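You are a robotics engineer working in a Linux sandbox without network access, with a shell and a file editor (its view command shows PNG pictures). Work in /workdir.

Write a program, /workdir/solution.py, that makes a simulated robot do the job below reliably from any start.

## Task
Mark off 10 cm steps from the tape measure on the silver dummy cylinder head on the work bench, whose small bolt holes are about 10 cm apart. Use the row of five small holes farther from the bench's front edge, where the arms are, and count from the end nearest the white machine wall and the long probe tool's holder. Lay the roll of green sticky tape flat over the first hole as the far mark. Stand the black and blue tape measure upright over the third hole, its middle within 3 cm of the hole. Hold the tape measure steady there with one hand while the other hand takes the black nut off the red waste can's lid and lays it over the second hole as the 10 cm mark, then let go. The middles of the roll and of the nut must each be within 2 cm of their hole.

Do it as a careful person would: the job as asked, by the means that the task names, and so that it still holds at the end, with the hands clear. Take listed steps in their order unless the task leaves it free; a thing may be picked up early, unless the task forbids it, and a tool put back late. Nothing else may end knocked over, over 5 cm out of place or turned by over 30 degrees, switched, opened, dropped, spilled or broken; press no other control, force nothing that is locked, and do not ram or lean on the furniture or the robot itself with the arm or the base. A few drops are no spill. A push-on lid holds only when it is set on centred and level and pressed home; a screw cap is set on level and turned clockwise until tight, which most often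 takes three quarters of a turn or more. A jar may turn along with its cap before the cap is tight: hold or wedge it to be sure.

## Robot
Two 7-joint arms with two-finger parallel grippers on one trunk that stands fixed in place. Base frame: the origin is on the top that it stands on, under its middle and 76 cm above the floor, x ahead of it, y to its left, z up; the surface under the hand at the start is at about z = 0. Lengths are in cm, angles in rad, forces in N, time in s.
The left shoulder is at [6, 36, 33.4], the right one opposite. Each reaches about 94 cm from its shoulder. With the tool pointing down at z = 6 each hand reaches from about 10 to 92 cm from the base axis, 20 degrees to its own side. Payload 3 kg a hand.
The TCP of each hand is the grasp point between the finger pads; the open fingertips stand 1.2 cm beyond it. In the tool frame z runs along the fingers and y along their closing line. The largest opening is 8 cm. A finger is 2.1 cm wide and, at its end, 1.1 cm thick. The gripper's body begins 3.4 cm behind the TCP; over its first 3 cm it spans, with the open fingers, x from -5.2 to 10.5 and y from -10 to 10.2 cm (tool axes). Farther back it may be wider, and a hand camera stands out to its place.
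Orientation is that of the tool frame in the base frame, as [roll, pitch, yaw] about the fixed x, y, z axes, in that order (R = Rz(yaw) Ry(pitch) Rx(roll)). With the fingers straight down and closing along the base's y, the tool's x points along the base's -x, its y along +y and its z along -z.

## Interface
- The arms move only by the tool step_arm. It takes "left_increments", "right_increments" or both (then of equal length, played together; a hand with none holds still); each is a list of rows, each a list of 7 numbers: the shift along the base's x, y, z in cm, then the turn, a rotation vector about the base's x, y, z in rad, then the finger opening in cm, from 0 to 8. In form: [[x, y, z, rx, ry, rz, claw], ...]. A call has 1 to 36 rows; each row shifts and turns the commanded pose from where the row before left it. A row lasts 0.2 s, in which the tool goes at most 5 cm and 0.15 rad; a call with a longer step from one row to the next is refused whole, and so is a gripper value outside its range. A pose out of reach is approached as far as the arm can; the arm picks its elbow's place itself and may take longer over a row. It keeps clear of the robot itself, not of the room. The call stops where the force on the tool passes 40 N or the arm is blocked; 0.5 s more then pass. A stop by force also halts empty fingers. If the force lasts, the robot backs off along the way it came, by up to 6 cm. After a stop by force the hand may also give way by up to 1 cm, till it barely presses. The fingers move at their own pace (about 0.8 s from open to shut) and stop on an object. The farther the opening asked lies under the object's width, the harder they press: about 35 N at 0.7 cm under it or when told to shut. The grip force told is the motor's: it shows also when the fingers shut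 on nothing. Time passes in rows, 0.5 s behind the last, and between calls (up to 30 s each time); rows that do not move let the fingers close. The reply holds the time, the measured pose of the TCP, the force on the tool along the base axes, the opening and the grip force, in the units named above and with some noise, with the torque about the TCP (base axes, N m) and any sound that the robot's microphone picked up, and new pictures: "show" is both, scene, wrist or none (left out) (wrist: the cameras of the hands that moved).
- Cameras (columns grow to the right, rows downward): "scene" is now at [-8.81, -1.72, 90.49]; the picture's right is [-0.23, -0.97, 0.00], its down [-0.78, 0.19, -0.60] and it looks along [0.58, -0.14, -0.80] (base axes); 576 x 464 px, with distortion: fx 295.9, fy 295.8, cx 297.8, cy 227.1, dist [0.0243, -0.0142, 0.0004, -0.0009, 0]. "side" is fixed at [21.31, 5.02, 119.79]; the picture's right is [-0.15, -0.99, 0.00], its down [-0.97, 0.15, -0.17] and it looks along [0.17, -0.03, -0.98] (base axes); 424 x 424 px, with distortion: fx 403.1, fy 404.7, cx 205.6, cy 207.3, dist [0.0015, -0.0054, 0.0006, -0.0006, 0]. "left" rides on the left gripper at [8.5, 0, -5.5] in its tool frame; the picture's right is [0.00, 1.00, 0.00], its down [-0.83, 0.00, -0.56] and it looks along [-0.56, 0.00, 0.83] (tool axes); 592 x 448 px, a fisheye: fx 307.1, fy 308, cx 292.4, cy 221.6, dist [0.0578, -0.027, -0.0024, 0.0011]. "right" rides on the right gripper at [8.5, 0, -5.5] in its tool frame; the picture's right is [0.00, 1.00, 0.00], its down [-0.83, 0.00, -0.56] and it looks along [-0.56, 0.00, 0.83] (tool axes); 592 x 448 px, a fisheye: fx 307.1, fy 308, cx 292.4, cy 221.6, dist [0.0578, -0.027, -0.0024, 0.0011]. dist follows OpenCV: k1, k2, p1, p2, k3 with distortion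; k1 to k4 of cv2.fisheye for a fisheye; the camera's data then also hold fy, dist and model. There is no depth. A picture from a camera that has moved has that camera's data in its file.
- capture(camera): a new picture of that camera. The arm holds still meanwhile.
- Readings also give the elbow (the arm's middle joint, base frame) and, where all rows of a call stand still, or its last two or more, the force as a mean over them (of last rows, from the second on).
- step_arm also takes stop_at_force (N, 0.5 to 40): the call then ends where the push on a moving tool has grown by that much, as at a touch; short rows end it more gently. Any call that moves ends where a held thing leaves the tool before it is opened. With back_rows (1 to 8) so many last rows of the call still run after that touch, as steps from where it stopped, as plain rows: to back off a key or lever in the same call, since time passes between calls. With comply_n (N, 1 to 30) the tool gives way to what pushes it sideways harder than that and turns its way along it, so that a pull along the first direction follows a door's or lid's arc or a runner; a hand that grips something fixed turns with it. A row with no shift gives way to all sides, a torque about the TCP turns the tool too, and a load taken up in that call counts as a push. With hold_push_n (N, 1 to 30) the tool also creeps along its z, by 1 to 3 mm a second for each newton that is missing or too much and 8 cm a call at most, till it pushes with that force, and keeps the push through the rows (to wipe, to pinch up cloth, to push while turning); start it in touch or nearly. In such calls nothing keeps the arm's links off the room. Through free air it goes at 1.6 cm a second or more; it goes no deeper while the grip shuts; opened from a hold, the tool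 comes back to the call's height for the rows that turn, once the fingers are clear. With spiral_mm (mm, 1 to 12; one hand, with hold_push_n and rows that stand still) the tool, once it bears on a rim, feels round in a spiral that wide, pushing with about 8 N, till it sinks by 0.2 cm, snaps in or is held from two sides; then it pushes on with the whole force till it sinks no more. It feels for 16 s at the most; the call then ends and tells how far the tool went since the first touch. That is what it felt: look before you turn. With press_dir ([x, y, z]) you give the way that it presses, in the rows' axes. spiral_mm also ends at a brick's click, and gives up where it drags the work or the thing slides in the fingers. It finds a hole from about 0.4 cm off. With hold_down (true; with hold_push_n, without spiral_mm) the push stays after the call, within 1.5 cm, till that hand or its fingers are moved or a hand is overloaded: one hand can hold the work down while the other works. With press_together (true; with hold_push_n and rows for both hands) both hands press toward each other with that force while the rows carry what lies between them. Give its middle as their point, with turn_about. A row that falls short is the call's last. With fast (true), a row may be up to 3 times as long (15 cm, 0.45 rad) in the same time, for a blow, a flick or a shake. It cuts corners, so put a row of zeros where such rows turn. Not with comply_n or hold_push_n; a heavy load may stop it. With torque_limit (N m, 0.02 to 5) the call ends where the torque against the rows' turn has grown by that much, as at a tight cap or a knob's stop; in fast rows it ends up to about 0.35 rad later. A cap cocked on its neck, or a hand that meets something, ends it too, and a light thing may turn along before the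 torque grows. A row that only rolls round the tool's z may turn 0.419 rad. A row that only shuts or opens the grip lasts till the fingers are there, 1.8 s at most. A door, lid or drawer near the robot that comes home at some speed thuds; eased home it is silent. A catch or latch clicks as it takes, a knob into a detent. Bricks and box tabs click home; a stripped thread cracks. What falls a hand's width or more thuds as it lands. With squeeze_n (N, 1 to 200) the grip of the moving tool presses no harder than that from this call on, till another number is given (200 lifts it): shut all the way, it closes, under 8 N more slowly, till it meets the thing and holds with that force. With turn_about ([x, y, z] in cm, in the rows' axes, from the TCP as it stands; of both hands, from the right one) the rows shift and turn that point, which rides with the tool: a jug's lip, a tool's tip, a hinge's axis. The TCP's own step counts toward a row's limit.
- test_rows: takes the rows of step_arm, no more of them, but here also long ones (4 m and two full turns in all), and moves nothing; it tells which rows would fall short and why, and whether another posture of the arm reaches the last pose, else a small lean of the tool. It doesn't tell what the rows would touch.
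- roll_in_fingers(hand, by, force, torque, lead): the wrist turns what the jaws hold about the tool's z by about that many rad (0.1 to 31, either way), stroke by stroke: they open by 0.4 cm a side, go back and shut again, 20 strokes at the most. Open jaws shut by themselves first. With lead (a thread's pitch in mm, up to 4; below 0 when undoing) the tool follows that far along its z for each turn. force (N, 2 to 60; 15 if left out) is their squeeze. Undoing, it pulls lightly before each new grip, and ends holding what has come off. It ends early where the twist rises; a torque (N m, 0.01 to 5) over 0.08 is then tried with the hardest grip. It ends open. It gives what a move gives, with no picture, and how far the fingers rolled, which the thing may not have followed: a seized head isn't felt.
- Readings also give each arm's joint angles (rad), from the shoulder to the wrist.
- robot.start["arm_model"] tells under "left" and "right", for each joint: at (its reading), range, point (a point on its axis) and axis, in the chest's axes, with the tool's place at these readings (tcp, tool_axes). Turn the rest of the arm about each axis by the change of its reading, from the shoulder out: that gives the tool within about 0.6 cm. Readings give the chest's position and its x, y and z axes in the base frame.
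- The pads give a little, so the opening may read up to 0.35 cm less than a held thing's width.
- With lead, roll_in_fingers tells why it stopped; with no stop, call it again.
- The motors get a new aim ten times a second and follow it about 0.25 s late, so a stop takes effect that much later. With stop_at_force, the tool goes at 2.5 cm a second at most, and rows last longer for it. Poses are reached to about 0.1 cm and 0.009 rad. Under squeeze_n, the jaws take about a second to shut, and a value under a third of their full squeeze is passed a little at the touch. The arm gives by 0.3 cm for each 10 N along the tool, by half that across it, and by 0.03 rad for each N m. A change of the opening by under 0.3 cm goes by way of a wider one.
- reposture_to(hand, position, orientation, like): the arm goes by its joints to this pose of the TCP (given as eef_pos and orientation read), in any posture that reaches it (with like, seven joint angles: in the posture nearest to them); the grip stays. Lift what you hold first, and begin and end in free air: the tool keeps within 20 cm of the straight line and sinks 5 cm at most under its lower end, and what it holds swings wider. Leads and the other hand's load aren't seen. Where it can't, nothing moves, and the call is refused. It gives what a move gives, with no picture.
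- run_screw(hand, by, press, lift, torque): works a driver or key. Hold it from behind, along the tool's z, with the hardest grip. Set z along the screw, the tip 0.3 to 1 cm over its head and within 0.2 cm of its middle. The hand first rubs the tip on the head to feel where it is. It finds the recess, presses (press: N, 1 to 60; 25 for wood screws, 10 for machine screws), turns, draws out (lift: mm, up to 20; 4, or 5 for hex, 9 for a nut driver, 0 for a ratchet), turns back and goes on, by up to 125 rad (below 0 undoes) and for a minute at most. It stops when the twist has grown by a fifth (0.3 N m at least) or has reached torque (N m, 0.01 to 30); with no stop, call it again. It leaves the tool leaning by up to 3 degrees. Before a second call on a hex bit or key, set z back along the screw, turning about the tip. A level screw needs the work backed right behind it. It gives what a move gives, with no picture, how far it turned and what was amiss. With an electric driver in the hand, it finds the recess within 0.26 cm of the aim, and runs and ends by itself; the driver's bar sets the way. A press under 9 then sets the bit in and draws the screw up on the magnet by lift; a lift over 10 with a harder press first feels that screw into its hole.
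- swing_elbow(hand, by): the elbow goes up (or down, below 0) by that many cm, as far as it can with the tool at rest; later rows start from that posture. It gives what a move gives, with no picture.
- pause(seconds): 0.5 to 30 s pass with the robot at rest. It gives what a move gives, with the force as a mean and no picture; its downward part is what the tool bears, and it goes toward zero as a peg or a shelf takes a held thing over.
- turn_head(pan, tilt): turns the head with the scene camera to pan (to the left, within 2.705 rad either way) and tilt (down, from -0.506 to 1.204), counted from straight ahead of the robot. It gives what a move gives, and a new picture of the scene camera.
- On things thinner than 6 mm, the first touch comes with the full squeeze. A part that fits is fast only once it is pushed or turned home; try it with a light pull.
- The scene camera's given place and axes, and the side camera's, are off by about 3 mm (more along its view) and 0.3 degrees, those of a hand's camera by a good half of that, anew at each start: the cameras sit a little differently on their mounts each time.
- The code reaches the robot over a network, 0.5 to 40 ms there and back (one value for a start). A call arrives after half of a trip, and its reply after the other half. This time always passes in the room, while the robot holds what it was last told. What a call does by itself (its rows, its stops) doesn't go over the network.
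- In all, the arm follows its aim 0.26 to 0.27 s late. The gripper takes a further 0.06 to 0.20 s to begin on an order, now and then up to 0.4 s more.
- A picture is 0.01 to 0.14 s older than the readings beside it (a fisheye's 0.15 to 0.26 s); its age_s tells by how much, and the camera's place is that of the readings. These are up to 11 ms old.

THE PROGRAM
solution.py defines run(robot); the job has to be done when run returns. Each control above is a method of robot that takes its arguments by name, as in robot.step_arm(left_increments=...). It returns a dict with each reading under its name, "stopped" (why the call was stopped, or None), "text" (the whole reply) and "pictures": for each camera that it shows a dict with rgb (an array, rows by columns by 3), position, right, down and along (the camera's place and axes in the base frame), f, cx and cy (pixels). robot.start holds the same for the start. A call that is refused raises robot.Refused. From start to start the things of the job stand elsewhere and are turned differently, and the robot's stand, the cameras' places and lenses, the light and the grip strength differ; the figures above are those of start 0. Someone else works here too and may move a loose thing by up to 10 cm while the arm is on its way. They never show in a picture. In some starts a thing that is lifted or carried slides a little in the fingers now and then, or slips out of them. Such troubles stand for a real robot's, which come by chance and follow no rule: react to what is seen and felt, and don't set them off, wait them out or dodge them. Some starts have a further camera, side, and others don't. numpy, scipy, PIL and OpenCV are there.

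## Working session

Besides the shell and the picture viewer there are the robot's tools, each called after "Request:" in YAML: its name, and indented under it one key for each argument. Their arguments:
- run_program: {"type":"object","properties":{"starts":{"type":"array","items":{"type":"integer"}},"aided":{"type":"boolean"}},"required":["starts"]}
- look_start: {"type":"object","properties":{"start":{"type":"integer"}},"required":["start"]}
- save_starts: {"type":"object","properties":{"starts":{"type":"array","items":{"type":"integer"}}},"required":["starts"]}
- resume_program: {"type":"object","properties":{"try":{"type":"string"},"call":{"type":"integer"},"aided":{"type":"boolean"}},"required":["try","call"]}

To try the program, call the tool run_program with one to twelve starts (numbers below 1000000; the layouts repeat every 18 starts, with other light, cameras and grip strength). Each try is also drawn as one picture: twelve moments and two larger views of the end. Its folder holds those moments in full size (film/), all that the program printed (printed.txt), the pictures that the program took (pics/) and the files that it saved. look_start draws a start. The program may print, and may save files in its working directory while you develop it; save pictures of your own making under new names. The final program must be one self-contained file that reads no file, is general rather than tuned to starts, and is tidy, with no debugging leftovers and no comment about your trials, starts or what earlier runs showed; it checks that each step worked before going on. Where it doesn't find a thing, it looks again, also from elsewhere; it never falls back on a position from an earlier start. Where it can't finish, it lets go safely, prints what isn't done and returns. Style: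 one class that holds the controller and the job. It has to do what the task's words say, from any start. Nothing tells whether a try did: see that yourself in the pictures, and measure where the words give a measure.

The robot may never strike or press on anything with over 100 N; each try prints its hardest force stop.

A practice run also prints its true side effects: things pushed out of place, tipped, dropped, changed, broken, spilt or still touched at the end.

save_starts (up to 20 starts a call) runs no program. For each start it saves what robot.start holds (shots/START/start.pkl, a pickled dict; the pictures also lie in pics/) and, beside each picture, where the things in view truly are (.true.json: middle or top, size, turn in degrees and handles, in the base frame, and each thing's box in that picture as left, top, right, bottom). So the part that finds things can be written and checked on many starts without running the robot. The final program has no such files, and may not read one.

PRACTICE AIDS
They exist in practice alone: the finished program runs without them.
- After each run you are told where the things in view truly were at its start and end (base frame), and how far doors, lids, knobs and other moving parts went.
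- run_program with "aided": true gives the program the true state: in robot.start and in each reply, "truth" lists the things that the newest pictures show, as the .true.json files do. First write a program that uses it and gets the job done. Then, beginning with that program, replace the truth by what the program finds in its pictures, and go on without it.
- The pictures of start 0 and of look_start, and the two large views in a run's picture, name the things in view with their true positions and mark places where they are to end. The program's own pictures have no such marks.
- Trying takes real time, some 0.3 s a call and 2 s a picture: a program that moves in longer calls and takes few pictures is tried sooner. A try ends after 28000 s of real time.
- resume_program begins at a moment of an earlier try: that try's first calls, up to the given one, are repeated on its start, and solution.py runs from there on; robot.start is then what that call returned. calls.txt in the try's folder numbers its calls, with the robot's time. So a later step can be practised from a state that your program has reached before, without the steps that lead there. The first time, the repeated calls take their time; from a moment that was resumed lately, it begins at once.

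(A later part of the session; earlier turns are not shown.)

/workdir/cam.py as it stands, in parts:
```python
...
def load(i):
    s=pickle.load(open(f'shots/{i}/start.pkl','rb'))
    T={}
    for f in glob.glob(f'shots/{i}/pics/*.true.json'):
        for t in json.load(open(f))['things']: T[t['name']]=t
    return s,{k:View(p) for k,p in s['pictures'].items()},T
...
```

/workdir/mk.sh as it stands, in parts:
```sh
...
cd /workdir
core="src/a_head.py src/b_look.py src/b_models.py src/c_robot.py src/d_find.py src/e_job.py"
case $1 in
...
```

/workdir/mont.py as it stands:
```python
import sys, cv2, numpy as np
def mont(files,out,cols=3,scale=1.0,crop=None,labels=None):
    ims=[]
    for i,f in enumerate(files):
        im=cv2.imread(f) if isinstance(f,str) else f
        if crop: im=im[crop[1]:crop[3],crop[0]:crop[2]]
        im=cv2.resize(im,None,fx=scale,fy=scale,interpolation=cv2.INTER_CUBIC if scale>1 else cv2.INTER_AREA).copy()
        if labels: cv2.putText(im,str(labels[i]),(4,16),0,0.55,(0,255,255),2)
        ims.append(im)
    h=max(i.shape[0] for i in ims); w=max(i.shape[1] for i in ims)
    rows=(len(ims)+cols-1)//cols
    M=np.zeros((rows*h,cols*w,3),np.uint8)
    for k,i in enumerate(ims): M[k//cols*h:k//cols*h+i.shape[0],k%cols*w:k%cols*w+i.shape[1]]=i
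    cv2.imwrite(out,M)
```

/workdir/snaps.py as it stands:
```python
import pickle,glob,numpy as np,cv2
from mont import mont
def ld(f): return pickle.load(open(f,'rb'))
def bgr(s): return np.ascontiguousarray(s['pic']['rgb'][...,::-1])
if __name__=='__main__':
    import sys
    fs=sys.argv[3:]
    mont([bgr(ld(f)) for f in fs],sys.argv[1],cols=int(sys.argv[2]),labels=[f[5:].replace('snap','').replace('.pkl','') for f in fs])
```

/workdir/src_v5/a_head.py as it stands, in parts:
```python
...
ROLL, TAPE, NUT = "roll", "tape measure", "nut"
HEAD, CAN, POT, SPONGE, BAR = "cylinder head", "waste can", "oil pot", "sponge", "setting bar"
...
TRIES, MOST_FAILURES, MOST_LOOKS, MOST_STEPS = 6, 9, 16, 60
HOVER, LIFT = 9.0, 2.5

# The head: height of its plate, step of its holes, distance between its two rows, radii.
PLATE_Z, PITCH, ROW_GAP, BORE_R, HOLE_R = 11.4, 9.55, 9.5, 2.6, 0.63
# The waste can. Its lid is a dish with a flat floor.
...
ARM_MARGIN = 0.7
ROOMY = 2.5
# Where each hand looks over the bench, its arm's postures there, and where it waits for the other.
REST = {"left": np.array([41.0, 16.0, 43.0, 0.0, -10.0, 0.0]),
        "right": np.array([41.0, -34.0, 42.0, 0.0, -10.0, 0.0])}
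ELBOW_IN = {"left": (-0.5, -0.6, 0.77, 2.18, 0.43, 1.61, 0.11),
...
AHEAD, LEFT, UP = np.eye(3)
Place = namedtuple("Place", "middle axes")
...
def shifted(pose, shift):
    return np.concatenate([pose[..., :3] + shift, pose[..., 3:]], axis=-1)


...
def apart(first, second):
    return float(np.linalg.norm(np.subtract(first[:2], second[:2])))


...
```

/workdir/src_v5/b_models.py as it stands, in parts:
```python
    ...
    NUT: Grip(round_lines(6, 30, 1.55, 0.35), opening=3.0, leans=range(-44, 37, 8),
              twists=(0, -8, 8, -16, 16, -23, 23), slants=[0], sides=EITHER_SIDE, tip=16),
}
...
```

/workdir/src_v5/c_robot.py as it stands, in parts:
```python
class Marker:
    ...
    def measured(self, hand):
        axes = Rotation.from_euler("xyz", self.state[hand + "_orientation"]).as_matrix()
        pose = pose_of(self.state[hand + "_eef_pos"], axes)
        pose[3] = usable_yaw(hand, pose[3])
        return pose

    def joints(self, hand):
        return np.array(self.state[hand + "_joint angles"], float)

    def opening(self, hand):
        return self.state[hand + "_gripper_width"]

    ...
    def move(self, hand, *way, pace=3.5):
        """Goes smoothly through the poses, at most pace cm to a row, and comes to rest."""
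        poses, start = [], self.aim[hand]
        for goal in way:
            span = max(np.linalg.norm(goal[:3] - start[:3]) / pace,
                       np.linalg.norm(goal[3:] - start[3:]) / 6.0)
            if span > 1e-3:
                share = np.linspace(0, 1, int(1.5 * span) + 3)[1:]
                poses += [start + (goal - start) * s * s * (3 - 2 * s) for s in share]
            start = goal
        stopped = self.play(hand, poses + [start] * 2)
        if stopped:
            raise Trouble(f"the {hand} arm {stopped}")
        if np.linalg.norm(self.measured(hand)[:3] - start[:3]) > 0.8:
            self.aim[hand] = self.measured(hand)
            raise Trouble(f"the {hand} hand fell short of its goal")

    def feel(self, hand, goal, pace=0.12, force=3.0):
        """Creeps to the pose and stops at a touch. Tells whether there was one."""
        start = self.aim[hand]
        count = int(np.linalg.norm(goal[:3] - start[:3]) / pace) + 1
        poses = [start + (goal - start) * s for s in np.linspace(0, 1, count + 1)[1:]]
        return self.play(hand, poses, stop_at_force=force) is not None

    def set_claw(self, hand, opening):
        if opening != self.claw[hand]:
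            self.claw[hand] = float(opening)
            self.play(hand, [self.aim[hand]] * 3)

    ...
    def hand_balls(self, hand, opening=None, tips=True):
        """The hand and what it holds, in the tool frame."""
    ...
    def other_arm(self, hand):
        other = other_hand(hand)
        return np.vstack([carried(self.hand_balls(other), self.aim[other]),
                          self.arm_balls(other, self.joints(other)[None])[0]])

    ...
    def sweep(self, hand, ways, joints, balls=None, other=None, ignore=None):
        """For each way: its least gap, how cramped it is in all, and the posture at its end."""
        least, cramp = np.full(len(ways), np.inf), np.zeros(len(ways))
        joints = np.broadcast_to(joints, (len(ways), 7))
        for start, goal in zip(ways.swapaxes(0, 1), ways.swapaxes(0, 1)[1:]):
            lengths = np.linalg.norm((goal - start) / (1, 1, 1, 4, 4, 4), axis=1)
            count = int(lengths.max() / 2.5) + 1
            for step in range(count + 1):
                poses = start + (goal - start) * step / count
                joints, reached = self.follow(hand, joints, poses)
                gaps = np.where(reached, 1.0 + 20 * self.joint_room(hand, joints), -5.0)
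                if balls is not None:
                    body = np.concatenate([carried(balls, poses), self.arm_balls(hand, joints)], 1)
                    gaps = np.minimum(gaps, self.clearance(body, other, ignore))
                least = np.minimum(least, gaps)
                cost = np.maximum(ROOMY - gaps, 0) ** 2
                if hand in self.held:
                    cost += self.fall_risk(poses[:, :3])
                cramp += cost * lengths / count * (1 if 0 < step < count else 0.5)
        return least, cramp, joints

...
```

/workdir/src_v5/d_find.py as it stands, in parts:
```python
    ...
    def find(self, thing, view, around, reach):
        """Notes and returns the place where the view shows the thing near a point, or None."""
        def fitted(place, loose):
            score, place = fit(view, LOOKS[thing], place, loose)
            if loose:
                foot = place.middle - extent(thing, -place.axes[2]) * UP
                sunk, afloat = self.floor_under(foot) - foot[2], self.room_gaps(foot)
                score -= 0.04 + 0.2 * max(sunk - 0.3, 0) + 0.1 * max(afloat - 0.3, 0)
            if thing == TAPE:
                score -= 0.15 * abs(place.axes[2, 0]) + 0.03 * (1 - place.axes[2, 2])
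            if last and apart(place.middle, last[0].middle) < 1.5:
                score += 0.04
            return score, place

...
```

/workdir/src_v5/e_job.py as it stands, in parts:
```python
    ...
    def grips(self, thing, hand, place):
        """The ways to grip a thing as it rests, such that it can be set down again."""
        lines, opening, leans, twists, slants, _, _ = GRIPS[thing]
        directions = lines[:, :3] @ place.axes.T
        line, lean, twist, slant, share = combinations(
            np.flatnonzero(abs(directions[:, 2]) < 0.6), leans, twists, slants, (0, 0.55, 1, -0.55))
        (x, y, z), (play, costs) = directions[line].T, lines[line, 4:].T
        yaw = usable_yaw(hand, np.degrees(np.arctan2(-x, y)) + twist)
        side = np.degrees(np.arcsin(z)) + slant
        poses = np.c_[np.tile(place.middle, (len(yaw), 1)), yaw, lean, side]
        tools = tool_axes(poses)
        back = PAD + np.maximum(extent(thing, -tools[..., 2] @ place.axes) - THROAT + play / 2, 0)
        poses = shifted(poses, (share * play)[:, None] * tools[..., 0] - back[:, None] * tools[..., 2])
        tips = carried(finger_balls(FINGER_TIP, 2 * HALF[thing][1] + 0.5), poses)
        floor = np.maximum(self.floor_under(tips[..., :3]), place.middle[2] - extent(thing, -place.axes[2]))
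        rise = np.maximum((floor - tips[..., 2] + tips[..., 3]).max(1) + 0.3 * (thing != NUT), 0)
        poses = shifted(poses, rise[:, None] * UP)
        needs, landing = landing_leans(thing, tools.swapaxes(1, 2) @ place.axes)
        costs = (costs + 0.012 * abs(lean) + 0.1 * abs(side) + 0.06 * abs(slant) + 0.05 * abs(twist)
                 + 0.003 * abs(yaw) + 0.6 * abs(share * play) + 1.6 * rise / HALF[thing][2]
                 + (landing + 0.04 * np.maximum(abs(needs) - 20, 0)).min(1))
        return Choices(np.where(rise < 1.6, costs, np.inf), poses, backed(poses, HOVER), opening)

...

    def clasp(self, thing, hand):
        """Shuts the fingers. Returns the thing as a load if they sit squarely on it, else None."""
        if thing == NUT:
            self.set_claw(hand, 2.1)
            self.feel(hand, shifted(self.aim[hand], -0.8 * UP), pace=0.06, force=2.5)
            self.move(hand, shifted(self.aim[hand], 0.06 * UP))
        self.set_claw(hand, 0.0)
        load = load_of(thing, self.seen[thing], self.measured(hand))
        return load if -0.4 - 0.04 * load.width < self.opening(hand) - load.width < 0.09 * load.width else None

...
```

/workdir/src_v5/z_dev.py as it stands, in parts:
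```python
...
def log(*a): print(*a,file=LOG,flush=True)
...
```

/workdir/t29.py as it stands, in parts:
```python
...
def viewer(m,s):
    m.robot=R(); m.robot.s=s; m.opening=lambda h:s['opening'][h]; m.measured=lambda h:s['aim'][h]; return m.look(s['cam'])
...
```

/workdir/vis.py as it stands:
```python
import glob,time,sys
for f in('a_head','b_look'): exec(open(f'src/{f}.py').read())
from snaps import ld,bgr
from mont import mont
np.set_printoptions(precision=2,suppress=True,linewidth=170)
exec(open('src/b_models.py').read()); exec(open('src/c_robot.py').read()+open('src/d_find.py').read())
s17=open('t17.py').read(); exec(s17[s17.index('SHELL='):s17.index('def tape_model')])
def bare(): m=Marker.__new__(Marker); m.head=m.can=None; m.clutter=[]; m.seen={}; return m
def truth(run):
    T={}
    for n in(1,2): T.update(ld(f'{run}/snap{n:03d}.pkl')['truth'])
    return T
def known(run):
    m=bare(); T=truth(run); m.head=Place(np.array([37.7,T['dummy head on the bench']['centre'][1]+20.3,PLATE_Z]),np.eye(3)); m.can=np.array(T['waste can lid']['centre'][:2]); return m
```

```bash
cd /workdir && grep -v "^  t" runs/015_start33/log.txt | cut -c1-110 | awk '/missing \[.nut.\]/{f=1} f' | head -70; cat nutmap.py mock.py | head -150
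```

```text
STEP call 44 t 211.6 missing ['nut'] steady False cpu 139
 choose right tape measure [37.28, -31.48, 16.89, 90.02, 18.0, 0.0] [[41.0, -34.0, 42.0, -0.0], [40.0, -34.0, 
 find#9 tape measure 0.84/0.28 [37.82, -30.32, 14.98] yaw -91 tilt 3 | err [0.22, 0.28, 0.28] yaw -90.0 tilt 1
 choose right tape measure [37.81, -31.12, 16.48, 89.24, 18.0, 0.0] [[37.0, -34.0, 25.0, 90.0], [37.0, -34.0, 
 find#10 tape measure 0.92/0.24 [37.81, -30.36, 14.98] yaw -90 tilt 3 | err [0.21, 0.24, 0.28] yaw -90.0 tilt 
 find#11 tape measure 0.87/0.32 [37.79, -30.52, 15.08] yaw -91 tilt 1 | err [0.19, 0.08, 0.38] yaw -90.0 tilt 
STEP call 63 t 271.7 missing ['nut'] steady True cpu 160
 choose left nut [47.88, 27.43, 27.56, -71.83, 4.0, 0.0] [[42.0, 27.0, 55.0, 0.0], [43.0, 27.0, 51.0, -14.0], 
 find#12 nut 0.87/0.37 [47.89, 27.44, 26.38] yaw 52 tilt 0 | err [-0.21, -0.06, -0.02] yaw -65.0 tilt 0
 find#13 nut 0.93/0.30 [47.88, 27.55, 26.38] yaw 56 tilt 0 | err [-0.22, 0.05, -0.02] yaw -65.0 tilt 0
 choose left nut [37.68, -20.82, 12.65, -89.81, 4.03, -0.0] [[47.0, 28.0, 30.0, -72.0], [48.0, 23.0, 33.0, -72
TROUBLE the nut slipped out of the left hand
STEP call 85 t 348.5 missing ['nut'] steady True cpu 195
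 choose left nut [48.49, -5.17, 12.02, -80.0, 6.0, 0.0] [[49.0, -6.0, 26.0, -70.0], [49.0, -6.0, 23.0, -72.0],
 find#14 nut 0.85/0.35 [48.1, -3.94, 0.38] yaw 47 tilt 0 | err [-0.2, -0.04, -0.02] yaw -71.0 tilt 0
STEP call 89 t 355.2 missing ['nut'] steady True cpu 198
 choose left nut [48.2, -3.93, 1.34, 9.76, -12.0, 0.0] [[41.0, 16.0, 43.0, -0.0], [40.0, 16.0, 45.0, -12.0], [
 find#15 nut 0.86/0.34 [48.38, -4.05, 0.38] yaw 44 tilt 0 | err [0.08, -0.15, -0.02] yaw -71.0 tilt 0
 find#16 nut 0.88/0.22 [48.27, -4.07, 0.38] yaw 46 tilt 0 | err [-0.03, -0.17, -0.02] yaw -71.0 tilt 0
TROUBLE the fingers missed the nut
STEP call 111 t 461.9 missing ['nut'] steady True cpu 256
 choose left nut [48.37, -4.05, 1.34, -170.56, 12.0, 0.0] [[41.0, 16.0, 43.0, 0.0], [38.0, 15.0, 40.0, -3.0], 
 find#17 nut 0.92/0.25 [48.24, -3.76, 0.38] yaw 50 tilt 0 | err [-0.06, 0.24, -0.02] yaw -70.0 tilt 0
 find#18 nut 0.90/0.30 [48.37, -3.79, 0.38] yaw 44 tilt 0 | err [0.07, 0.21, -0.02] yaw -70.0 tilt 0
TROUBLE the fingers missed the nut
STEP call 133 t 564.9 missing ['nut'] steady True cpu 312
STEP call 138 t 603.3 missing ['nut'] steady False cpu 334
 choose right nut [48.48, -3.78, 1.34, 186.91, 12.0, 0.0] [[41.0, -34.0, 42.0, 0.0], [44.0, -30.0, 35.0, 35.0]
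 find#19 nut 0.91/0.39 [47.99, -3.59, 0.38] yaw 56 tilt 0 | err [-0.31, 0.21, -0.02] yaw -69.0 tilt 0
 find#20 nut 0.85/0.23 [48.29, -3.61, 0.78] yaw 54 tilt 0 | err [-0.01, 0.19, 0.38] yaw -69.0 tilt 0
 choose right nut [40.73, -21.21, 12.5, 230.19, 11.86, 0.0] [[48.0, -4.0, 4.0, 187.0], [50.0, -2.0, 7.0, 209.0
 find#21 nut 0.90/0.34 [40.69, -21.1, 12.16] yaw 110 tilt 0 | err [-0.11, 0.2, 0.36] yaw -11.0 tilt 0
STEP call 168 t 726.0 missing ['nut'] steady False cpu 397
 choose right tape measure [37.79, -31.32, 16.58, 89.36, 18.0, 0.0] [[41.0, -34.0, 42.0, -0.0], [40.0, -34.0, 
 find#22 tape measure 0.87/0.25 [37.91, -30.32, 14.96] yaw -92 tilt 2 | err [0.21, 0.28, 0.26] yaw -91.0 tilt 
 find#23 tape measure 0.86/0.28 [37.89, -30.72, 15.12] yaw -92 tilt 1 | err [0.19, -0.12, 0.42] yaw -91.0 tilt
STEP call 183 t 779.6 missing ['nut'] steady True cpu 412
 choose left nut [40.65, -21.01, 13.12, -69.65, 12.0, -0.0] [[42.0, 27.0, 55.0, 0.0], [42.0, 18.0, 48.0, -14.0
 find#24 nut 0.93/0.45 [40.57, -21.34, 11.78] yaw 48 tilt 0 | err [-0.23, -0.04, -0.02] yaw -11.0 tilt 0
 find#25 nut 0.89/0.48 [40.57, -21.24, 11.78] yaw 50 tilt 0 | err [-0.23, 0.06, -0.02] yaw -11.0 tilt 0
 choose left nut [37.68, -21.2, 12.89, -89.81, 11.69, -0.0] [[41.0, -21.0, 15.0, -70.0], [40.0, -21.0, 15.0, -
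 find#26 nut 0.84/0.36 [37.41, -21.42, 11.78] yaw 31 tilt 0 | err [-0.19, 0.08, -0.02] yaw -29.0 tilt 0
STEP call 204 t 836.8 missing [] steady True cpu 436
STEP call 208 t 851.7 missing [] steady False cpu 437
 find#27 roll 1.01/0.43 [37.63, -11.83, 12.69] yaw 51 tilt 180 | err [-0.07, -0.23, 0.29] yaw 79.0 tilt 0
 find#27 tape measure 0.83/0.30 [38.1, -31.08, 14.77] yaw -89 tilt 0 | err [0.2, -0.48, 0.07] yaw -91.0 tilt 1
 find#27 nut 0.82/0.62 [37.77, -21.68, 11.78] yaw 25 tilt 0 | err [0.17, -0.18, -0.02] yaw -29.0 tilt 0
import sys
from mock import *
i=int(sys.argv[1]); thing={'n':NUT,'r':ROLL}[sys.argv[2]]; xs=eval(sys.argv[3]); vs=eval(sys.argv[4])
f=Fake(i); m=M(f); f.m=m; m.out=[]; m.over={thing:Place(np.array([50,0,0.4]),np.eye(3))}
m.survey(); h=m.head.middle[1]; print('hole1',h,'can',m.can-(0,h),'pot',m.seen[POT].middle-(0,h,0),'bar',m.seen[BAR].middle-(0,h,0))
if thing==NUT: m.steady_tape()
rng=np.random.default_rng(0)
print('   v ',' '.join('%5.1f'%x for x in xs))
for v in vs:
    row=[]
    for x in xs:
        p=np.array([x,h+v,0.]); m.seen.pop(thing,None); p[2]=m.floor_under(p)+HALF[thing][2]
        rim=np.c_[ring(HALF[thing][0]*0.9,12,p[:2]),np.full(12,p[2])]
        if m.room_gaps(rim).min()<0.05 or p[2]>10: row.append('     '); continue
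        m.seen[thing]=Place(p,turned(rng.uniform(0,60))); c=np.inf
        for hand in ('left','right')[::1 if thing==NUT else -1]:
            m.steadying=thing==NUT and hand=='left'
            for post in (ELBOW_IN[hand],ELBOW_OUT[hand]):
                if c<9: break
                c=min(c,m.prospect(thing,hand,REST[hand],np.array(post)))
            if c<20: break
        row.append('%4.1f%s'%(c,hand[0]) if np.isfinite(c) else '   - ')
    print('%5.1f'%v,' '.join(row),flush=True)
import sys, pickle, time, numpy as np
from cam import load
src=''.join(open(f'src/{f}.py').read() for f in('a_head','b_look','b_models','c_robot','d_find','e_job'))
exec(compile(src,'all','exec')); open('v/all.py','w').write(src)
np.set_printoptions(precision=2,suppress=True,linewidth=170)
class Fake:
    class Refused(Exception): pass
    def __init__(s,i):
        s.start,_,s.T=load(i); s.m=None; s.floor=-5; s.least=[]
    def test_rows(s,**k): return {'text':'every row is in reach'}
    def reposture_to(s,hand,position,orientation,like):
        q=np.array([like],float)
        for _ in range(5): q,ok=s.m.follow(hand,q,s.m.aim[hand][None])
        s.m.out.append('[%s]'%('in' if tuple(like)==ELBOW_IN[hand] else 'out'))
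        return {hand+'_joint angles':q[0].tolist()}
    def step_arm(s,left_increments=None,right_increments=None,stop_at_force=None):
        h='left' if left_increments else 'right'; m=s.m; q=m.joints(h)[None]; p=m.aim[h][:3].copy(); R=tool_axes(m.aim[h]); other=m.other_arm(h)
        for r in left_increments or right_increments:
            assert np.linalg.norm(r[:3])<=5 and np.linalg.norm(r[3:6])<=0.15,r
            p+=r[:3]; R=Rotation.from_rotvec(r[3:6]).as_matrix()@R
            q,ok=m.follow(h,q,pose_of(p,R)[None])
            if not ok[0]: print('   unreachable',p)
            body=np.concatenate([carried(m.shell,pose_of(p,R)[None]),m.arm_balls(h,q)],1); seen=m.seen; m.seen={}
            s.least.append(m.clearance(body,other)[0]); m.seen=seen
            if stop_at_force and p[2]<s.floor: break
        w=r[6] if r[6]>0 else s.w
        return {'stopped':'touch' if stop_at_force and p[2]<s.floor else None,h+'_eef_pos':p.tolist(),h+'_orientation':Rotation.from_matrix(R).as_euler('xyz').tolist(),h+'_joint angles':q[0].tolist(),h+'_gripper_width':w}
class M(Marker):
    over={}; only=None; ways=False
    def survey(s):
        T=s.robot.T
        for h in HANDS: s.rest(h,ELBOW_IN[h])
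        c=T['dummy head on the bench']['centre']; s.head=Place(np.array([37.8,c[1]+20.3,PLATE_Z]),np.eye(3))
        s.can=np.array(T['waste can lid']['centre'][:2]); s.out.clear()
        b=T.get('setting bar',{'centre':[50,c[1]+1,.8]}); s.seen[BAR]=Place(np.array(b['centre']),turned(91)); s.seen[POT]=Place(np.r_[s.can-(7,28.7),3],np.eye(3)); s.seen[SPONGE]=Place(np.r_[s.can-(12,18.7),1.6],turned(90))
        for n,k in{'insulating tape':ROLL,'tape measure':TAPE,'black nut':NUT}.items():
            s.seen[k]=Place(np.array(T[n]['centre']),turned(T[n]['yaw']))
        for k,p in s.over.items():
            for t in HOLE_OF:
                if t==k: break
                s.seen[t]=Place(s.hole(t)+HALF[t][2]*UP,turned(90)); s.unlaid.remove(t)
            s.seen[k]=Place(p.middle+s.head.middle[1]*LEFT,p.axes)
        s.clues={k:p.middle for k,p in s.seen.items()}
    def missing(s):
        r=Marker.missing(s); return [] if s.over and s.head is not None and not set(r)&set(s.over) else r
    def sight(s,t,h):
        if t in s.unlaid and apart(s.seen[t].middle,s.hole(t))<1:
            a=s.seen[t].axes; k=abs(a[2]).argmax(); a=Rotation.align_vectors(UP,a[:,k]*np.sign(a[2,k]))[0].as_matrix()@a
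            s.seen[t]=Place(np.r_[s.seen[t].middle[:2],PLATE_Z+extent(t,-a[2])],a)
        return s.seen.get(t)
    def look(s,h): return None
    def find(s,t,*a): return s.seen.get(t)
    def search(s,t): raise GiveUp('search')
    def make_ready(s,t):
        t0=time.time(); h=Marker.make_ready(s,t); s.out.append('r%.0fs'%(time.time()-t0)); return h
    def choose(s,h,t,ch):
        t0=time.time(); p,way=Marker.choose(s,h,t,ch); op=ch.opening
        land=h in s.held
        if not land and t in s.seen: s.robot.w=load_of(t,s.seen[t],p).width
        s.robot.floor=p[2] if t==NUT or land else -5
        g,_,q=s.sweep(h,np.array([way]),s.joints(h),s.hand_balls(h,op),s.other_arm(h)); g2,_,q=s.sweep(h,np.array([[way[-1],p]]),q,s.hand_balls(h,op,tips=False),s.other_arm(h),t)
        s.out.append(('->' if land else '| '+t[:4]+' '+h[0]+'%.1f'%s.robot.w)+f'{np.round(p[3:]).astype(int).tolist()} '+(f'{np.round(way[:,:3]).astype(int).tolist() if s.ways else ""} top{max(w[2] for w in way):.0f} ' if land else '')+f'{g[0]:.1f}/{g2[0]:.1f} {time.time()-t0:.0f}s'+(f' z{p[2]:.2f}' if t==NUT and not land else '')); return p,way
    def recover(s): raise GiveUp('trouble')
    def withdraw(s):
        if not s.over: Marker.withdraw(s)
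def one(i,over={},ways=False):
    f=Fake(i); m=globals()["M"](f); f.m=m; m.out=[]; m.over=over; m.ways=ways
    m.run()
    return m
if __name__=='__main__':
  for i in map(int,sys.argv[1:]):
    t0=time.time(); m=one(i,ways=True); print(i,*m.out,'T%.0f'%(time.time()-t0),'least %.1f'%min(m.robot.least),flush=True)
```

```bash
cd /workdir && awk '/STEP call 101/,/STEP call 142/' runs/015_start35/log.txt | sed 's/ q \[[^]]*\]//' | cut -c1-190; cat t29.py
```

```text
STEP call 101 t 486.6 missing ['nut'] steady True cpu 295
 choose left nut [47.56, 28.43, 27.74, -12.25, 4.0, 0.0] [[42.0, 27.0, 55.0, 0.0], [43.0, 27.0, 51.0, -2.0], [44.0, 28.0, 48.0, -5.0], [45.0, 28.0, 44.0, -7.0], [46.0, 28.0, 40.0, -10.0], [4
  t492.0 left [42.0, 26.78, 54.95, 0.17, -10.03, 0.2] w2.98 F[-0.6, 0.6, 0.0] M[0.0, -0.01, 0.01]  
  t496.0 left [47.02, 28.32, 36.61, -11.88, 4.13, 0.15] w2.98 F[-0.4, 0.3, 0.2] M[0.0, 0.01, 0.01]  
  t496.9 left [47.02, 28.32, 36.61, -11.88, 4.13, 0.15] w2.98 F[-0.2, 1.0, 1.1] M[0.0, 0.03, 0.0]  
 find#20 nut 0.76/0.27 [47.91, 28.33, 26.38] yaw 55 tilt 0 | err [-0.19, -0.07, -0.02] yaw -65.0 tilt 0
  t501.9 left [47.42, 28.19, 30.22, -11.88, 4.13, 0.15] w2.98 F[0.6, 0.1, 0.3] M[0.03, 0.01, -0.05]  
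 find#21 nut 0.77/0.19 [48.02, 28.33, 26.38] yaw -7 tilt 0 | err [-0.08, -0.07, -0.02] yaw -65.0 tilt 0
  t505.6 left [47.53, 28.25, 30.22, -11.88, 4.13, 0.15] w2.98 F[-0.3, -0.8, 0.2] M[-0.01, 0.0, 0.03]  
  t507.5 left [47.68, 28.17, 28.72, -11.88, 4.13, 0.15] w2.98 F[0.0, -0.1, -0.2] M[0.01, 0.03, 0.03]  
  t510.4 left [47.72, 28.17, 28.0, -11.88, 4.13, 0.15] w2.98 F[0.1, -0.6, 0.9] M[0.01, -0.01, -0.03] stopped in row 12 (left hand): the force on the tool changed by as much as was asked; the
  t511.7 left [47.72, 28.17, 28.01, -11.88, 4.13, 0.15] w2.11 F[-0.1, -0.4, 1.3] M[-0.03, 0.02, 0.0]  
  t513.2 left [47.73, 28.18, 27.99, -11.88, 4.13, 0.15] w2.11 F[-0.2, 0.1, 1.1] M[0.04, 0.01, 0.02] stopped in row 5 (left hand): the force on the tool changed by as much as was asked; the c
  t514.6 left [47.71, 28.1, 28.01, -11.88, 4.13, 0.15] w2.11 F[-0.2, 0.1, 0.3] M[0.03, -0.01, 0.0]  
  t516.0 left [47.71, 28.1, 28.03, -11.88, 4.13, 0.15] w0.0 F[-0.5, 0.6, 0.4] M[0.04, 0.01, -0.01]  
  t517.5 left [47.71, 28.12, 28.04, -11.88, 4.13, 0.15] w2.98 F[-0.1, 1.1, 0.1] M[0.01, 0.0, 0.01]  
  t520.5 left [47.04, 28.28, 36.95, -11.88, 4.13, 0.15] w2.99 F[0.4, 0.3, -0.1] M[-0.03, 0.01, 0.03]  
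TROUBLE the fingers missed the nut
  t523.6 left [46.64, 28.45, 42.95, -11.88, 4.13, 0.15] w2.99 F[0.5, -0.6, 0.6] M[-0.01, -0.01, -0.01]  
STEP call 118 t 523.6 missing ['nut'] steady True cpu 303
 choose left nut [47.87, 28.68, 27.72, -66.72, 4.0, 0.0] [[47.0, 28.0, 43.0, -12.0], [47.0, 29.0, 42.0, -23.0], [47.0, 29.0, 40.0, -34.0], [47.0, 29.0, 39.0, -45.0], [47.0, 29.0, 38.0, -56.0
  t532.2 left [47.67, 29.3, 36.76, -66.9, 3.78, 0.03] w2.99 F[-0.5, 0.2, 0.2] M[0.03, 0.01, 0.01]  
  t533.1 left [47.67, 29.3, 36.76, -66.9, 3.78, 0.03] w2.99 F[-0.6, -0.2, 1.3] M[-0.02, 0.01, 0.02]  
 find#22 nut 0.85/0.35 [48.12, 28.22, 26.38] yaw -4 tilt 0 | err [-0.08, 0.02, -0.02] yaw -64.0 tilt 0
  t538.1 left [47.97, 28.78, 30.28, -66.9, 3.78, 0.03] w2.99 F[-0.3, 0.1, 1.0] M[0.03, -0.01, -0.01]  
 find#23 nut 1.00/0.34 [48.14, 28.14, 26.38] yaw -4 tilt 0 | err [-0.06, -0.06, -0.02] yaw -64.0 tilt 0
  t541.8 left [47.97, 28.78, 30.29, -66.9, 3.78, 0.03] w2.99 F[0.4, -0.1, 0.1] M[0.05, -0.02, 0.03]  
  t543.7 left [48.0, 28.57, 28.69, -66.9, 3.78, 0.03] w2.99 F[0.6, 0.6, -0.5] M[-0.02, -0.03, -0.01]  
  t547.4 left [48.01, 28.57, 27.81, -66.89, 3.9, 0.09] w3.01 F[-0.1, -0.3, 2.0] M[-0.01, -0.03, -0.02] stopped in row 16 (left hand): the force on the tool changed by as much as was asked; t
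  t548.7 left [48.01, 28.57, 27.81, -66.89, 3.9, 0.09] w2.1 F[-0.1, -0.2, 1.1] M[-0.02, 0.0, 0.04]  
  t550.4 left [47.99, 28.59, 27.62, -66.89, 3.9, 0.09] w2.09 F[-0.9, -0.5, 0.5] M[-0.02, -0.03, -0.01] stopped in row 6 (left hand): the force on the tool changed by as much as was asked; th
  t551.7 left [48.01, 28.58, 27.7, -66.89, 3.9, 0.09] w2.1 F[0.6, 0.7, 0.8] M[-0.01, 0.0, 0.0]  
  t553.1 left [48.0, 28.59, 27.7, -66.78, 3.9, 0.09] w1.54 F[0.8, 0.4, -0.3] M[0.0, -0.01, 0.01]  
  t555.2 left [46.82, 29.5, 27.74, -66.78, 3.9, 0.09] w1.53 F[0.8, 0.4, -0.8] M[0.02, 0.02, -0.01]  
  t556.6 left [46.82, 29.5, 27.73, -66.78, 3.9, 0.09] w2.13 F[0.8, 0.2, 0.2] M[-0.01, 0.0, -0.02]  
  t559.1 left [46.8, 29.46, 27.26, -66.78, 3.78, 0.09] w2.14 F[0.0, -0.1, 0.8] M[0.0, 0.04, 0.04] stopped in row 10 (left hand): the force on the tool changed by as much as was asked; the co
  t560.4 left [46.8, 29.46, 27.26, -66.78, 3.9, 0.09] w2.1 F[-0.8, 0.5, 0.2] M[-0.02, 0.01, -0.05]  
  t561.8 left [46.9, 29.44, 27.28, -66.78, 3.9, 0.09] w1.57 F[0.2, 1.2, -0.1] M[-0.02, 0.01, 0.0]  
 choose left nut [37.7, -20.89, 12.64, -90.07, 3.9, -0.0] [[47.0, 29.0, 30.0, -67.0], [46.0, 28.0, 35.0, -51.0], [45.0, 12.0, 34.0, -62.0], [49.0, -10.0, 22.0, -84.0], [50.0, -19.0, 18.0, -9
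  t595.3 left [49.06, -8.55, 22.44, -82.62, 3.72, -0.32] w0.01 F[0.8, 0.3, 0.1] M[0.01, 0.04, -0.01] stopped in row 35 (left hand): the held thing left the tool; the commanded pose is now th
TROUBLE the nut slipped out of the left hand
STEP call 138 t 595.3 missing ['nut'] steady True cpu 338
 choose left nut [48.85, -7.35, 12.02, -80.0, 6.0, 0.0] [[49.0, -9.0, 22.0, -83.0], [49.0, -8.0, 20.0, -82.0], [49.0, -8.0, 18.0, -82.0], [49.0, -8.0, 16.0, -81.0], [49.0, -8.0, 14.0, -81.0]
  t599.0 left [48.8, -7.44, 12.15, -80.0, 6.02, 0.2] w0.01 F[1.1, 0.1, -1.0] M[-0.03, 0.01, 0.03]  
  t601.0 left [48.8, -7.44, 12.15, -79.88, 6.02, 0.2] w7.99 F[-0.2, 0.7, -0.3] M[-0.02, -0.01, 0.03]  
 find#24 nut 0.76/0.27 [48.19, -3.2, 0.89] yaw -18 tilt 0 | err [-0.11, 0.3, 0.49] yaw -78.0 tilt 0
STEP call 142 t 601.0 missing ['nut'] steady True cpu 341
exec(open('vis.py').read())
class R:
    def capture(s,camera): return {'pictures':{camera:s.s['pic']}}
def viewer(m,s):
    m.robot=R(); m.robot.s=s; m.opening=lambda h:s['opening'][h]; m.measured=lambda h:s['aim'][h]; return m.look(s['cam'])
if __name__=='__main__':
  for run in sorted(glob.glob('runs/01[04]*')+glob.glob('runs/00[89]*')):
    m=bare(); m.clues={}; s=ld(run+'/snap002.pkl')
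    if s['cam']!='right': print(run,'?'); continue
    t0=time.time(); v=viewer(m,s); p=m.find(BAR,v,s['aim']['right'],40); T=truth(run).get('setting bar'); sc,q=m.fits[0]
    print(run,'%.2f'%sc,q.middle,'%.1f'%heading_of(q.axes),T and q.middle-T['centre'],'second %.2f'%max([a for a,o in m.fits if apart(o.middle,q.middle)>5],default=0),'%.0fs'%(time.time()-t0))
```

```bash
cd /workdir && grep -h "find#.* nut .*err" runs/01[45]*/log.txt | awk '{print}' | sed 's/.*err \[\(.*\)\] yaw.*/\1/' | awk -F', ' '{z=$3; if (z>0.2||z<-0.2) n++; t++} END{print n, t}'; for d in runs/01[45]*; do echo -n "$d: "; grep -h "choose left nut" $d/log.txt | head -1 | cut -c18-70 | tr '\n' ' '; grep -c "missed the nut" $d/log.txt; done
```

```text
35 180
runs/014_start22: [48.03, 39.72, 27.48, -62.0, 4.0, 0.0] [[42.0, 27.0,  0
runs/014_start23: 0
runs/014_start24: [47.95, 32.36, 27.56, -67.77, 4.0, 0.0] [[42.0, 27.0, 0
runs/014_start25: [47.91, 34.26, 27.51, -65.4, 4.0, 0.0] [[42.0, 27.0,  0
runs/014_start26: [47.73, 34.83, 27.53, -62.6, 4.0, 0.0] [[42.0, 27.0,  0
runs/014_start27: [47.89, 33.69, 27.59, -65.29, 4.0, 0.0] [[42.0, 27.0, 0
runs/015_start28: [47.54, 38.47, 27.52, -64.19, 4.0, 0.0] [[42.0, 27.0, 0
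runs/015_start29: [47.94, 33.13, 27.61, -65.67, 4.0, 0.0] [[42.0, 27.0, 0
runs/015_start30: [47.79, 39.28, 27.52, -61.82, 4.0, 0.0] [[42.0, 27.0, 0
runs/015_start31: [48.0, 36.47, 27.56, -63.48, -4.0, 0.0] [[42.0, 27.0, 0
runs/015_start32: [47.71, 32.05, 27.58, -68.6, 4.0, 0.0] [[42.0, 27.0,  0
runs/015_start33: [47.88, 27.43, 27.56, -71.83, 4.0, 0.0] [[42.0, 27.0, 2
runs/015_start34: [47.9, 33.96, 27.52, -65.31, 4.0, 0.0] [[42.0, 27.0,  0
runs/015_start35: [47.56, 28.43, 27.74, -12.25, 4.0, 0.0] [[42.0, 27.0, 8
runs/015_start36: [45.68, 31.55, 27.46, -57.11, 4.0, 0.0] [[42.0, 27.0, 0
runs/015_start37: [47.96, 28.65, 27.59, -68.9, 4.0, 0.0] [[42.0, 27.0,  0
runs/015_start38: [45.96, 41.45, 27.48, -59.56, 4.0, 0.0] [[42.0, 27.0, 0
runs/015_start39: [47.8, 35.08, 27.51, -56.54, 4.0, 0.0] [[42.0, 27.0,  0
```

```bash
cd /workdir && cat vis.py | head -50; cat > t30.py <<'EOF'
exec(open('t29.py').read().split("if __name__")[0])
import sys,re
for run in sorted(glob.glob('runs/01[45]*')):
    txt=open(run+'/log.txt').read()
    sts=sorted(glob.glob(run+'/state*.pkl'))
    st=pickle.load(open(sts[0],'rb'))
    for n,x,y,z,ez in re.findall(r'find#(\d+) nut [\d.]+/[\d.]+ \[(.*?), (.*?), (.*?)\].*err \[.*, (.*?)\] yaw',txt):
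        if abs(float(ez))<0.2 or int(n)<3: continue
        s=ld(run+'/snap%03d.pkl'%int(n)); m=bare(); m.clues={}
        m.head=Place(*st['head'][1:]); m.can=st['can']; m.seen={k:Place(*v[1:]) for k,v in st['seen'].items() if k in(BAR,POT,SPONGE)}
        v=viewer(m,s); T=np.array(s['truth']['black nut']['centre']); p=m.find(NUT,v,T,4)
        rest=[(a,o) for a,o in m.fits if abs(o.middle[2]-T[2])<0.05 and apart(o.middle,T)<1][:1]
        print(run[5:],n,'best %.2f'%m.fits[0][0],m.fits[0][1].middle-T,'rest',*[('%.2f'%a,o.middle-T) for a,o in rest],'z',T[2],flush=True)
EOF
OMP_NUM_THREADS=1 python3 t30.py
```

```text
import glob,time,sys
for f in('a_head','b_look'): exec(open(f'src/{f}.py').read())
from snaps import ld,bgr
from mont import mont
np.set_printoptions(precision=2,suppress=True,linewidth=170)
exec(open('src/b_models.py').read()); exec(open('src/c_robot.py').read()+open('src/d_find.py').read())
s17=open('t17.py').read(); exec(s17[s17.index('SHELL='):s17.index('def tape_model')])
def bare(): m=Marker.__new__(Marker); m.head=m.can=None; m.clutter=[]; m.seen={}; return m
def truth(run):
    T={}
    for n in(1,2): T.update(ld(f'{run}/snap{n:03d}.pkl')['truth'])
    return T
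def known(run):
    m=bare(); T=truth(run); m.head=Place(np.array([37.7,T['dummy head on the bench']['centre'][1]+20.3,PLATE_Z]),np.eye(3)); m.can=np.array(T['waste can lid']['centre'][:2]); return mTraceback (most recent call last):
  File "/workdir/t30.py", line 6, in <module>
    st=pickle.load(open(sts[0],'rb'))
       ^^^^^^
NameError: name 'pickle' is not defined. Did you forget to import 'pickle'?
```

```bash
cd /workdir && sed -i 's/^import sys,re/import sys,re,pickle/' t30.py && OMP_NUM_THREADS=1 python3 t30.py
```

```text
014_start24 27 best 0.82 [-0.38 -0.06 -0.57] rest z 2.0
014_start24 28 best 0.81 [-0.33 -0.11 -0.54] rest z 2.0
014_start24 29 best 0.80 [-0.25 -0.05 -0.43] rest z 2.0
014_start24 30 best 0.81 [-0.33 -0.08 -0.56] rest z 2.0
014_start24 31 best 0.80 [-0.19 -0.02 -0.4 ] rest z 2.0
014_start24 32 best 0.79 [-0.26 -0.05 -0.52] rest z 2.0
014_start24 33 best 0.82 [-0.35 -0.1  -0.59] rest z 2.0
014_start24 34 best 0.80 [-0.32 -0.11 -0.52] rest z 2.0
014_start24 35 best 0.81 [-0.34 -0.08 -0.53] rest z 2.0
014_start24 36 best 0.81 [-0.26 -0.08 -0.45] rest z 2.0
014_start24 37 best 0.82 [-0.36 -0.11 -0.56] rest z 2.0
014_start24 38 best 0.82 [-0.37 -0.12 -0.57] rest z 2.0
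014_start24 39 best 0.82 [-0.31 -0.09 -0.55] rest z 2.0
014_start24 40 best 0.81 [-0.3  -0.09 -0.52] rest z 2.0
014_start24 41 best 0.79 [-0.31 -0.08 -0.5 ] rest z 2.0
014_start26 25 best 0.48 [-0.02  0.67 -0.44] rest ('0.42', array([ 0.09, -0.46, -0.02])) z 0.4
014_start26 28 best 0.49 [-0.01  0.76 -0.45] rest ('0.44', array([ 0.05, -0.17, -0.02])) z 0.4
014_start26 31 best 0.50 [ 0.    0.63 -0.43] rest ('0.45', array([ 0.1 , -0.54, -0.02])) z 0.4
014_start26 34 best 0.55 [ 0.    0.67 -0.4 ] rest ('0.49', array([ 0.07, -0.41, -0.02])) z 0.4
014_start26 37 best 0.51 [-0.02  0.76 -0.47] rest ('0.46', array([ 0.09, -0.55, -0.02])) z 0.4
014_start26 40 best 0.57 [-0.13  0.61 -0.32] rest ('0.40', array([ 0.26, -0.69, -0.02])) z 0.4
014_start27 19 best 0.66 [0.2  0.15 0.38] rest z 2.0
014_start27 20 best 0.66 [-1.82  0.35 -1.62] rest ('0.57', array([ 0.02,  0.13, -0.04])) z 2.0
014_start27 21 best 0.40 [-2.23  0.45 -1.62] rest z 2.0
014_start27 22 best 0.62 [-0.94  0.08 -1.62] rest z 2.0
014_start27 23 best 0.67 [-1.9   0.19 -1.62] rest ('0.61', array([ 0.01,  0.11, -0.01])) z 2.0
014_start27 24 best 0.39 [-2.29  0.34 -1.62] rest z 2.0
015_start33 20 best 0.81 [-0.01  0.19  0.38] rest ('0.77', array([-0.58,  0.12, -0.02])) z 0.4
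015_start33 21 best 0.84 [-0.32 -0.03 -0.02] rest ('0.84', array([-0.32, -0.03, -0.02])) z 11.8
015_start35 24 best 0.76 [-0.11  0.31  0.49] rest ('0.76', array([-0.08,  0.18, -0.02])) z 0.4
015_start35 25 best 0.78 [-0.11 -0.09 -0.02] rest ('0.78', array([-0.11, -0.09, -0.02])) z 0.4
015_start35 26 best 0.84 [-0.34 -0.16  0.49] rest ('0.77', array([-0.04, -0.05, -0.02])) z 0.4
015_start35 29 best 0.81 [-0.35 -0.05  0.43] rest ('0.74', array([-0.07, -0.06, -0.02])) z 0.4
015_start35 30 best 0.88 [ 0.13  0.06 -0.02] rest ('0.88', array([ 0.13,  0.06, -0.02])) z 0.4
```

```bash
cd /workdir && python3 - <<'EOF'
import re
def sub(f,a,b):
    s=open(f).read(); assert s.count(a)==1,(f,a,s.count(a)); open(f,'w').write(s.replace(a,b))
sub('src/b_models.py','twists=(0, -8, 8, -16, 16, -23, 23)','twists=(0, -6, 6, -12, 12, -21, 21)')
sub('src/e_job.py','''0.06 * abs(slant) + 0.05 * abs(twist)
''','''0.06 * abs(slant) + 0.005 * twist ** 2
''')
sub('src/d_find.py','''score -= 0.04 + 0.2 * max(sunk - 0.3, 0) + 0.1 * max(afloat - 0.3, 0)''',
'''score -= 0.04 + 0.07 * (thing == NUT) + 0.2 * max(sunk - 0.3, 0) + 0.1 * max(afloat - 0.3, 0)''')
sub('src/c_robot.py','''        if np.linalg.norm(self.measured(hand)[:3] - start[:3]) > 0.8:
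            self.aim[hand] = self.measured(hand)
''','''        self.aim[hand] = np.r_[self.measured(hand)[:3], start[3:]]
        if np.linalg.norm(self.aim[hand] - start) > 0.8:
            self.aim[hand] = self.measured(hand)
''')
sub('src/c_robot.py','''        count = int(np.linalg.norm(goal[:3] - start[:3]) / pace) + 1
''','''        count = int(np.linalg.norm((goal - start) / SWING) / pace) + 1
''')
s=open('src/c_robot.py').read().replace('(1, 1, 1, 4, 4, 4)','SWING'); open('src/c_robot.py','w').write(s)
sub('src/a_head.py','''ROOMY = 2.5
''','''ROOMY = 2.5
# What each part of a pose changes by when some point of the hand moves by about 1 cm.
SWING = np.array([1, 1, 1, 4, 4, 4])
''')
sub('src/a_head.py','''HOVER, LIFT = 9.0, 2.5
''','''HOVER, LIFT = 9.0, 2.5
# The fingers' opening on the nut: the most on its flats, and one that just clears its corners.
NUT_FLATS, NUT_CLEAR = 1.69, 2.15
''')
sub('src/e_job.py','''    def clasp(self, thing, hand):
        """Shuts the fingers. Returns the thing as a load if they sit squarely on it, else None."""
        if thing == NUT:
            self.set_claw(hand, 2.1)
            self.feel(hand, shifted(self.aim[hand], -0.8 * UP), pace=0.06, force=2.5)
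            self.move(hand, shifted(self.aim[hand], 0.06 * UP))
        self.set_claw(hand, 0.0)
''','''    def pinch_nut(self, hand):
        """Shuts the fingers low on the nut. While they sit on its corners, turns it and tries anew."""
        self.set_claw(hand, NUT_CLEAR)
        self.feel(hand, shifted(self.aim[hand], -0.8 * UP), pace=0.06, force=2.5)
        self.move(hand, shifted(self.aim[hand], 0.06 * UP))
        self.set_claw(hand, 0.0)
        start, body = self.aim[hand], self.hand_balls(hand, NUT_CLEAR, tips=False)
        strokes = np.array([[start, start + (0, 0, 0, turn, 0, 0)] for turn in (-12, 12)])
        gaps = self.sweep(hand, strokes, self.joints(hand), body, self.other_arm(hand), NUT)[0]
        for _ in range(4):
            if gaps.max() > 0 and NUT_FLATS < self.opening(hand) < NUT_CLEAR:
                self.feel(hand, strokes[gaps.argmax(), 1], pace=0.3)
                self.set_claw(hand, NUT_CLEAR)
                self.move(hand, start)
                self.set_claw(hand, 0.0)

    def clasp(self, thing, hand):
        """Shuts the fingers. Returns the thing as a load if they sit squarely on it, else None."""
        if thing == NUT:
            self.pinch_nut(hand)
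        self.set_claw(hand, 0.0)
''')
EOF
cat src/z_fumble.py; cat fallen.py | head -30; (OMP_NUM_THREADS=1 timeout 560 python3 mock.py 0 5 9 > m1.txt 2>&1 &  OMP_NUM_THREADS=1 timeout 560 python3 mock.py 15 17 > m2.txt 2>&1; wait); cut -c1-900 m1.txt m2.txt
```

```text
class Fumble(Dev):
    todo=None; left=None
    def move(s,hand,*way,pace=3.5):
        if s.todo is None:
            s.todo={ROLL:1,TAPE:1,NUT:1}; s.rng=np.random.default_rng(int(abs(s.robot.start['left_eef_pos'][0]*s.robot.start['right_eef_pos'][1])*1000))
        if hand in s.held and len(way)>2 and s.todo[s.held[hand].thing]:
            s.todo[s.held[hand].thing]-=1
            s.left=np.linalg.norm(np.diff(np.array(way)[:,:3],axis=0),axis=1).sum()*s.rng.uniform(0.15,0.9)
        Dev.move(s,hand,*way,pace=pace)
    def play(s,hand,poses,**k):
        if s.left is None: return Dev.play(s,hand,poses,**k)
        d=np.cumsum(np.linalg.norm(np.diff(np.array([s.aim[hand],*poses])[:,:3],axis=0),axis=1)); n=int(np.searchsorted(d,s.left)); s.left=None
        first=max(0,n-25)
        if first: Dev.play(s,hand,poses[:first])
        rows=s.rows(hand,poses[first:n+4])
        for r in rows[n-first:]: r[6]=parting(s.held[hand])
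        s.state.update(s.robot.step_arm(**{hand+'_increments':rows})); s.aim[hand]=s.measured(hand)
        log('FUMBLE',s.held[hand].thing,r1(poses[n][:4]))
        return Dev.play(s,hand,[s.aim[hand]]*6)
def run(robot):
    m=make(robot,Fumble); m.run()
    print('END t',m.state['t'],'cpu %.0f'%time.process_time(),'hole1',m.head and r1(m.head.middle))
import sys
from mock import *
def P(x,v,z,yaw,tip=(0,0,0)): return Place(np.array([x,v,z],float),turned(yaw)@Rotation.from_rotvec(tip,degrees=True).as_matrix())
cases=[
 {ROLL:P(45.9,4.3,3.1,103,(90,0,0))},
 {ROLL:P(51.7,2.0,2.0,100,(158,0,0))},
 {ROLL:P(50,-5,2.65,0)},
 {ROLL:P(42,-3,13.4,0,(0,-20,0))},
 {ROLL:P(60,-3,3.1,10,(90,0,0))},
 {TAPE:P(53.6,-22.3,2.7,-94,(112,0,0))},
 {TAPE:P(45.8,-17.1,4.2,-87,(29,0,0))},
 {TAPE:P(57,-17.1,1.7,-87,(90,0,0))},
 {TAPE:P(40,-19,13.1,-87,(-90,0,0))},
 {TAPE:P(50,-13.7,4.9,-90)},
 {NUT:P(41,-6,11.8,-90)},
 {NUT:P(37.8,0,11.8,-90)},
]
for k in map(int,sys.argv[1:]):
    t0=time.time(); m=one(5,over=cases[k],ways=False); print(k,{a:b.middle.tolist() for a,b in cases[k].items()},*m.out,'T%.0f'%(time.time()-t0),flush=True)
Done: the roll, the nut and the tape measure mark the first three holes.
0 r6s | roll r6.1[85, 0, 0] 2.8/1.5 1s ->[0, 0, 0] [[46, 14, 4], [49, 6, 5], [49, 3, 8], [50, 1, 11], [42, -4, 18], [38, -11, 15]] top18 1.5/3.1 19s r4s | tape r3.2[90, 0, 0] 2.3/0.8 1s ->[90, 0, 0] [[56, -16, 7], [59, -18, 10], [52, -20, 14], [48, -29, 19], [46, -30, 19], [38, -30, 19]] top19 0.8/2.5 18s [out] | tape r3.2[90, 18, 0] 4.3/2.6 1s r2s | nut l1.6[-59, 4, 0] 1.7/1.7 1s z27.57 ->[-90, 4, 0] [[46, 32, 30], [45, 30, 34], [44, 14, 32], [49, -8, 18], [50, -21, 16], [38, -21, 15]] top34 1.4/1.6 24s T83 least 0.8
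Done: the roll, the nut and the tape measure mark the first three holes.
5 r7s | roll r6.1[80, 0, 0] 2.7/2.3 1s ->[20, 0, 0] [[50, 15, 4], [47, 15, 7], [51, 6, 12], [52, 1, 17], [48, -3, 18], [38, -6, 15]] top18 1.6/2.6 26s r5s | tape r3.2[90, 0, 0] 3.5/5.2 1s ->[90, 0, 0] [[60, -13, 7], [55, -17, 13], [53, -18, 15], [50, -22, 17], [47, -24, 18], [38, -26, 19]] top19 2.4/3.4 24s [out] | tape r3.2[90, 18, 0] 3.9/2.5 1s r3s | nut l1.6[-59, 4, 0] 5.1/1.9 1s z27.57 ->[-90, 4, 0] [[48, 33, 30], [48, 30, 34], [49, 18, 32], [50, 0, 17], [51, -14, 17], [38, -16, 15]] top34 2.3/1.6 27s T105 least 1.9
Done: the roll, the nut and the tape measure mark the first three holes.
9 r5s | roll r6.1[-22, 0, 0] 3.1/1.7 1s ->[-5, 0, 0] [[53, 10, 4], [51, 8, 11], [51, 6, 13], [49, 2, 17], [47, 0, 18], [38, -6, 15]] top18 1.7/3.1 20s r18s | tape r3.2[-90, 0, 0] 5.4/4.4 1s ->[-90, 0, 0] [[60, -38, 7], [57, -35, 12], [56, -35, 13], [47, -28, 18], [41, -27, 19], [38, -26, 19]] top19 1.3/3.4 21s [out] | tape r3.2[90, 18, 0] 3.9/2.5 0s r2s | nut l1.6[-59, 4, 0] 4.6/1.9 1s z27.57 ->[-90, 4, 0] [[48, 34, 30], [47, 34, 33], [50, 21, 33], [50, -1, 17], [51, -14, 17], [38, -16, 15]] top33 2.5/1.6 18s T95 least 1.9
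Done: the roll, the nut and the tape measure mark the first three holes.
15 r10s | roll r6.1[-5, -10, 0] 3.3/1.5 1s ->[0, -10, 0] [[49, 1, 4], [51, 1, 12], [50, 0, 13], [49, -2, 16], [48, -5, 19], [38, -11, 16]] top19 1.5/3.0 16s r20s | tape r3.2[90, 0, 0] 4.0/5.2 1s ->[90, 0, 0] [[61, -30, 7], [54, -28, 13], [52, -29, 14], [48, -31, 18], [41, -31, 19], [38, -30, 19]] top19 2.5/2.7 18s [out] | tape r3.2[90, 18, 0] 4.3/2.6 1s r3s | nut l1.6[-59, 4, 0] 5.6/1.9 1s z27.57 ->[-90, 4, 0] [[48, 28, 30], [48, 26, 35], [47, 2, 29], [50, -11, 20], [50, -20, 17], [38, -21, 15]] top35 1.6/1.6 26s T104 least 1.5
Done: the roll, the nut and the tape measure mark the first three holes.
17 r9s | roll r6.1[30, 0, 0] 0.5/0.5 22s ->[20, 0, 0] [[46, 11, 4], [48, 7, 9], [47, 5, 13], [42, 0, 14], [38, -5, 16], [38, -11, 15]] top16 0.5/2.6 21s r21s | tape r3.2[90, 0, 0] 5.1/3.3 1s ->[90, 0, 0] [[61, -44, 7], [59, -38, 9], [51, -38, 11], [51, -36, 16], [48, -33, 18], [38, -30, 19]] top19 -0.0/2.6 23s [out] | tape r3.2[90, 18, 0] 4.3/2.6 1s r3s | nut l1.6[-59, 4, 0] 4.7/1.9 1s z27.57 ->[-90, 4, 0] [[48, 29, 30], [48, 28, 33], [45, 12, 35], [50, -8, 19], [51, -21, 16], [38, -21, 15]] top35 1.4/1.6 28s T138 least 0.5
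```

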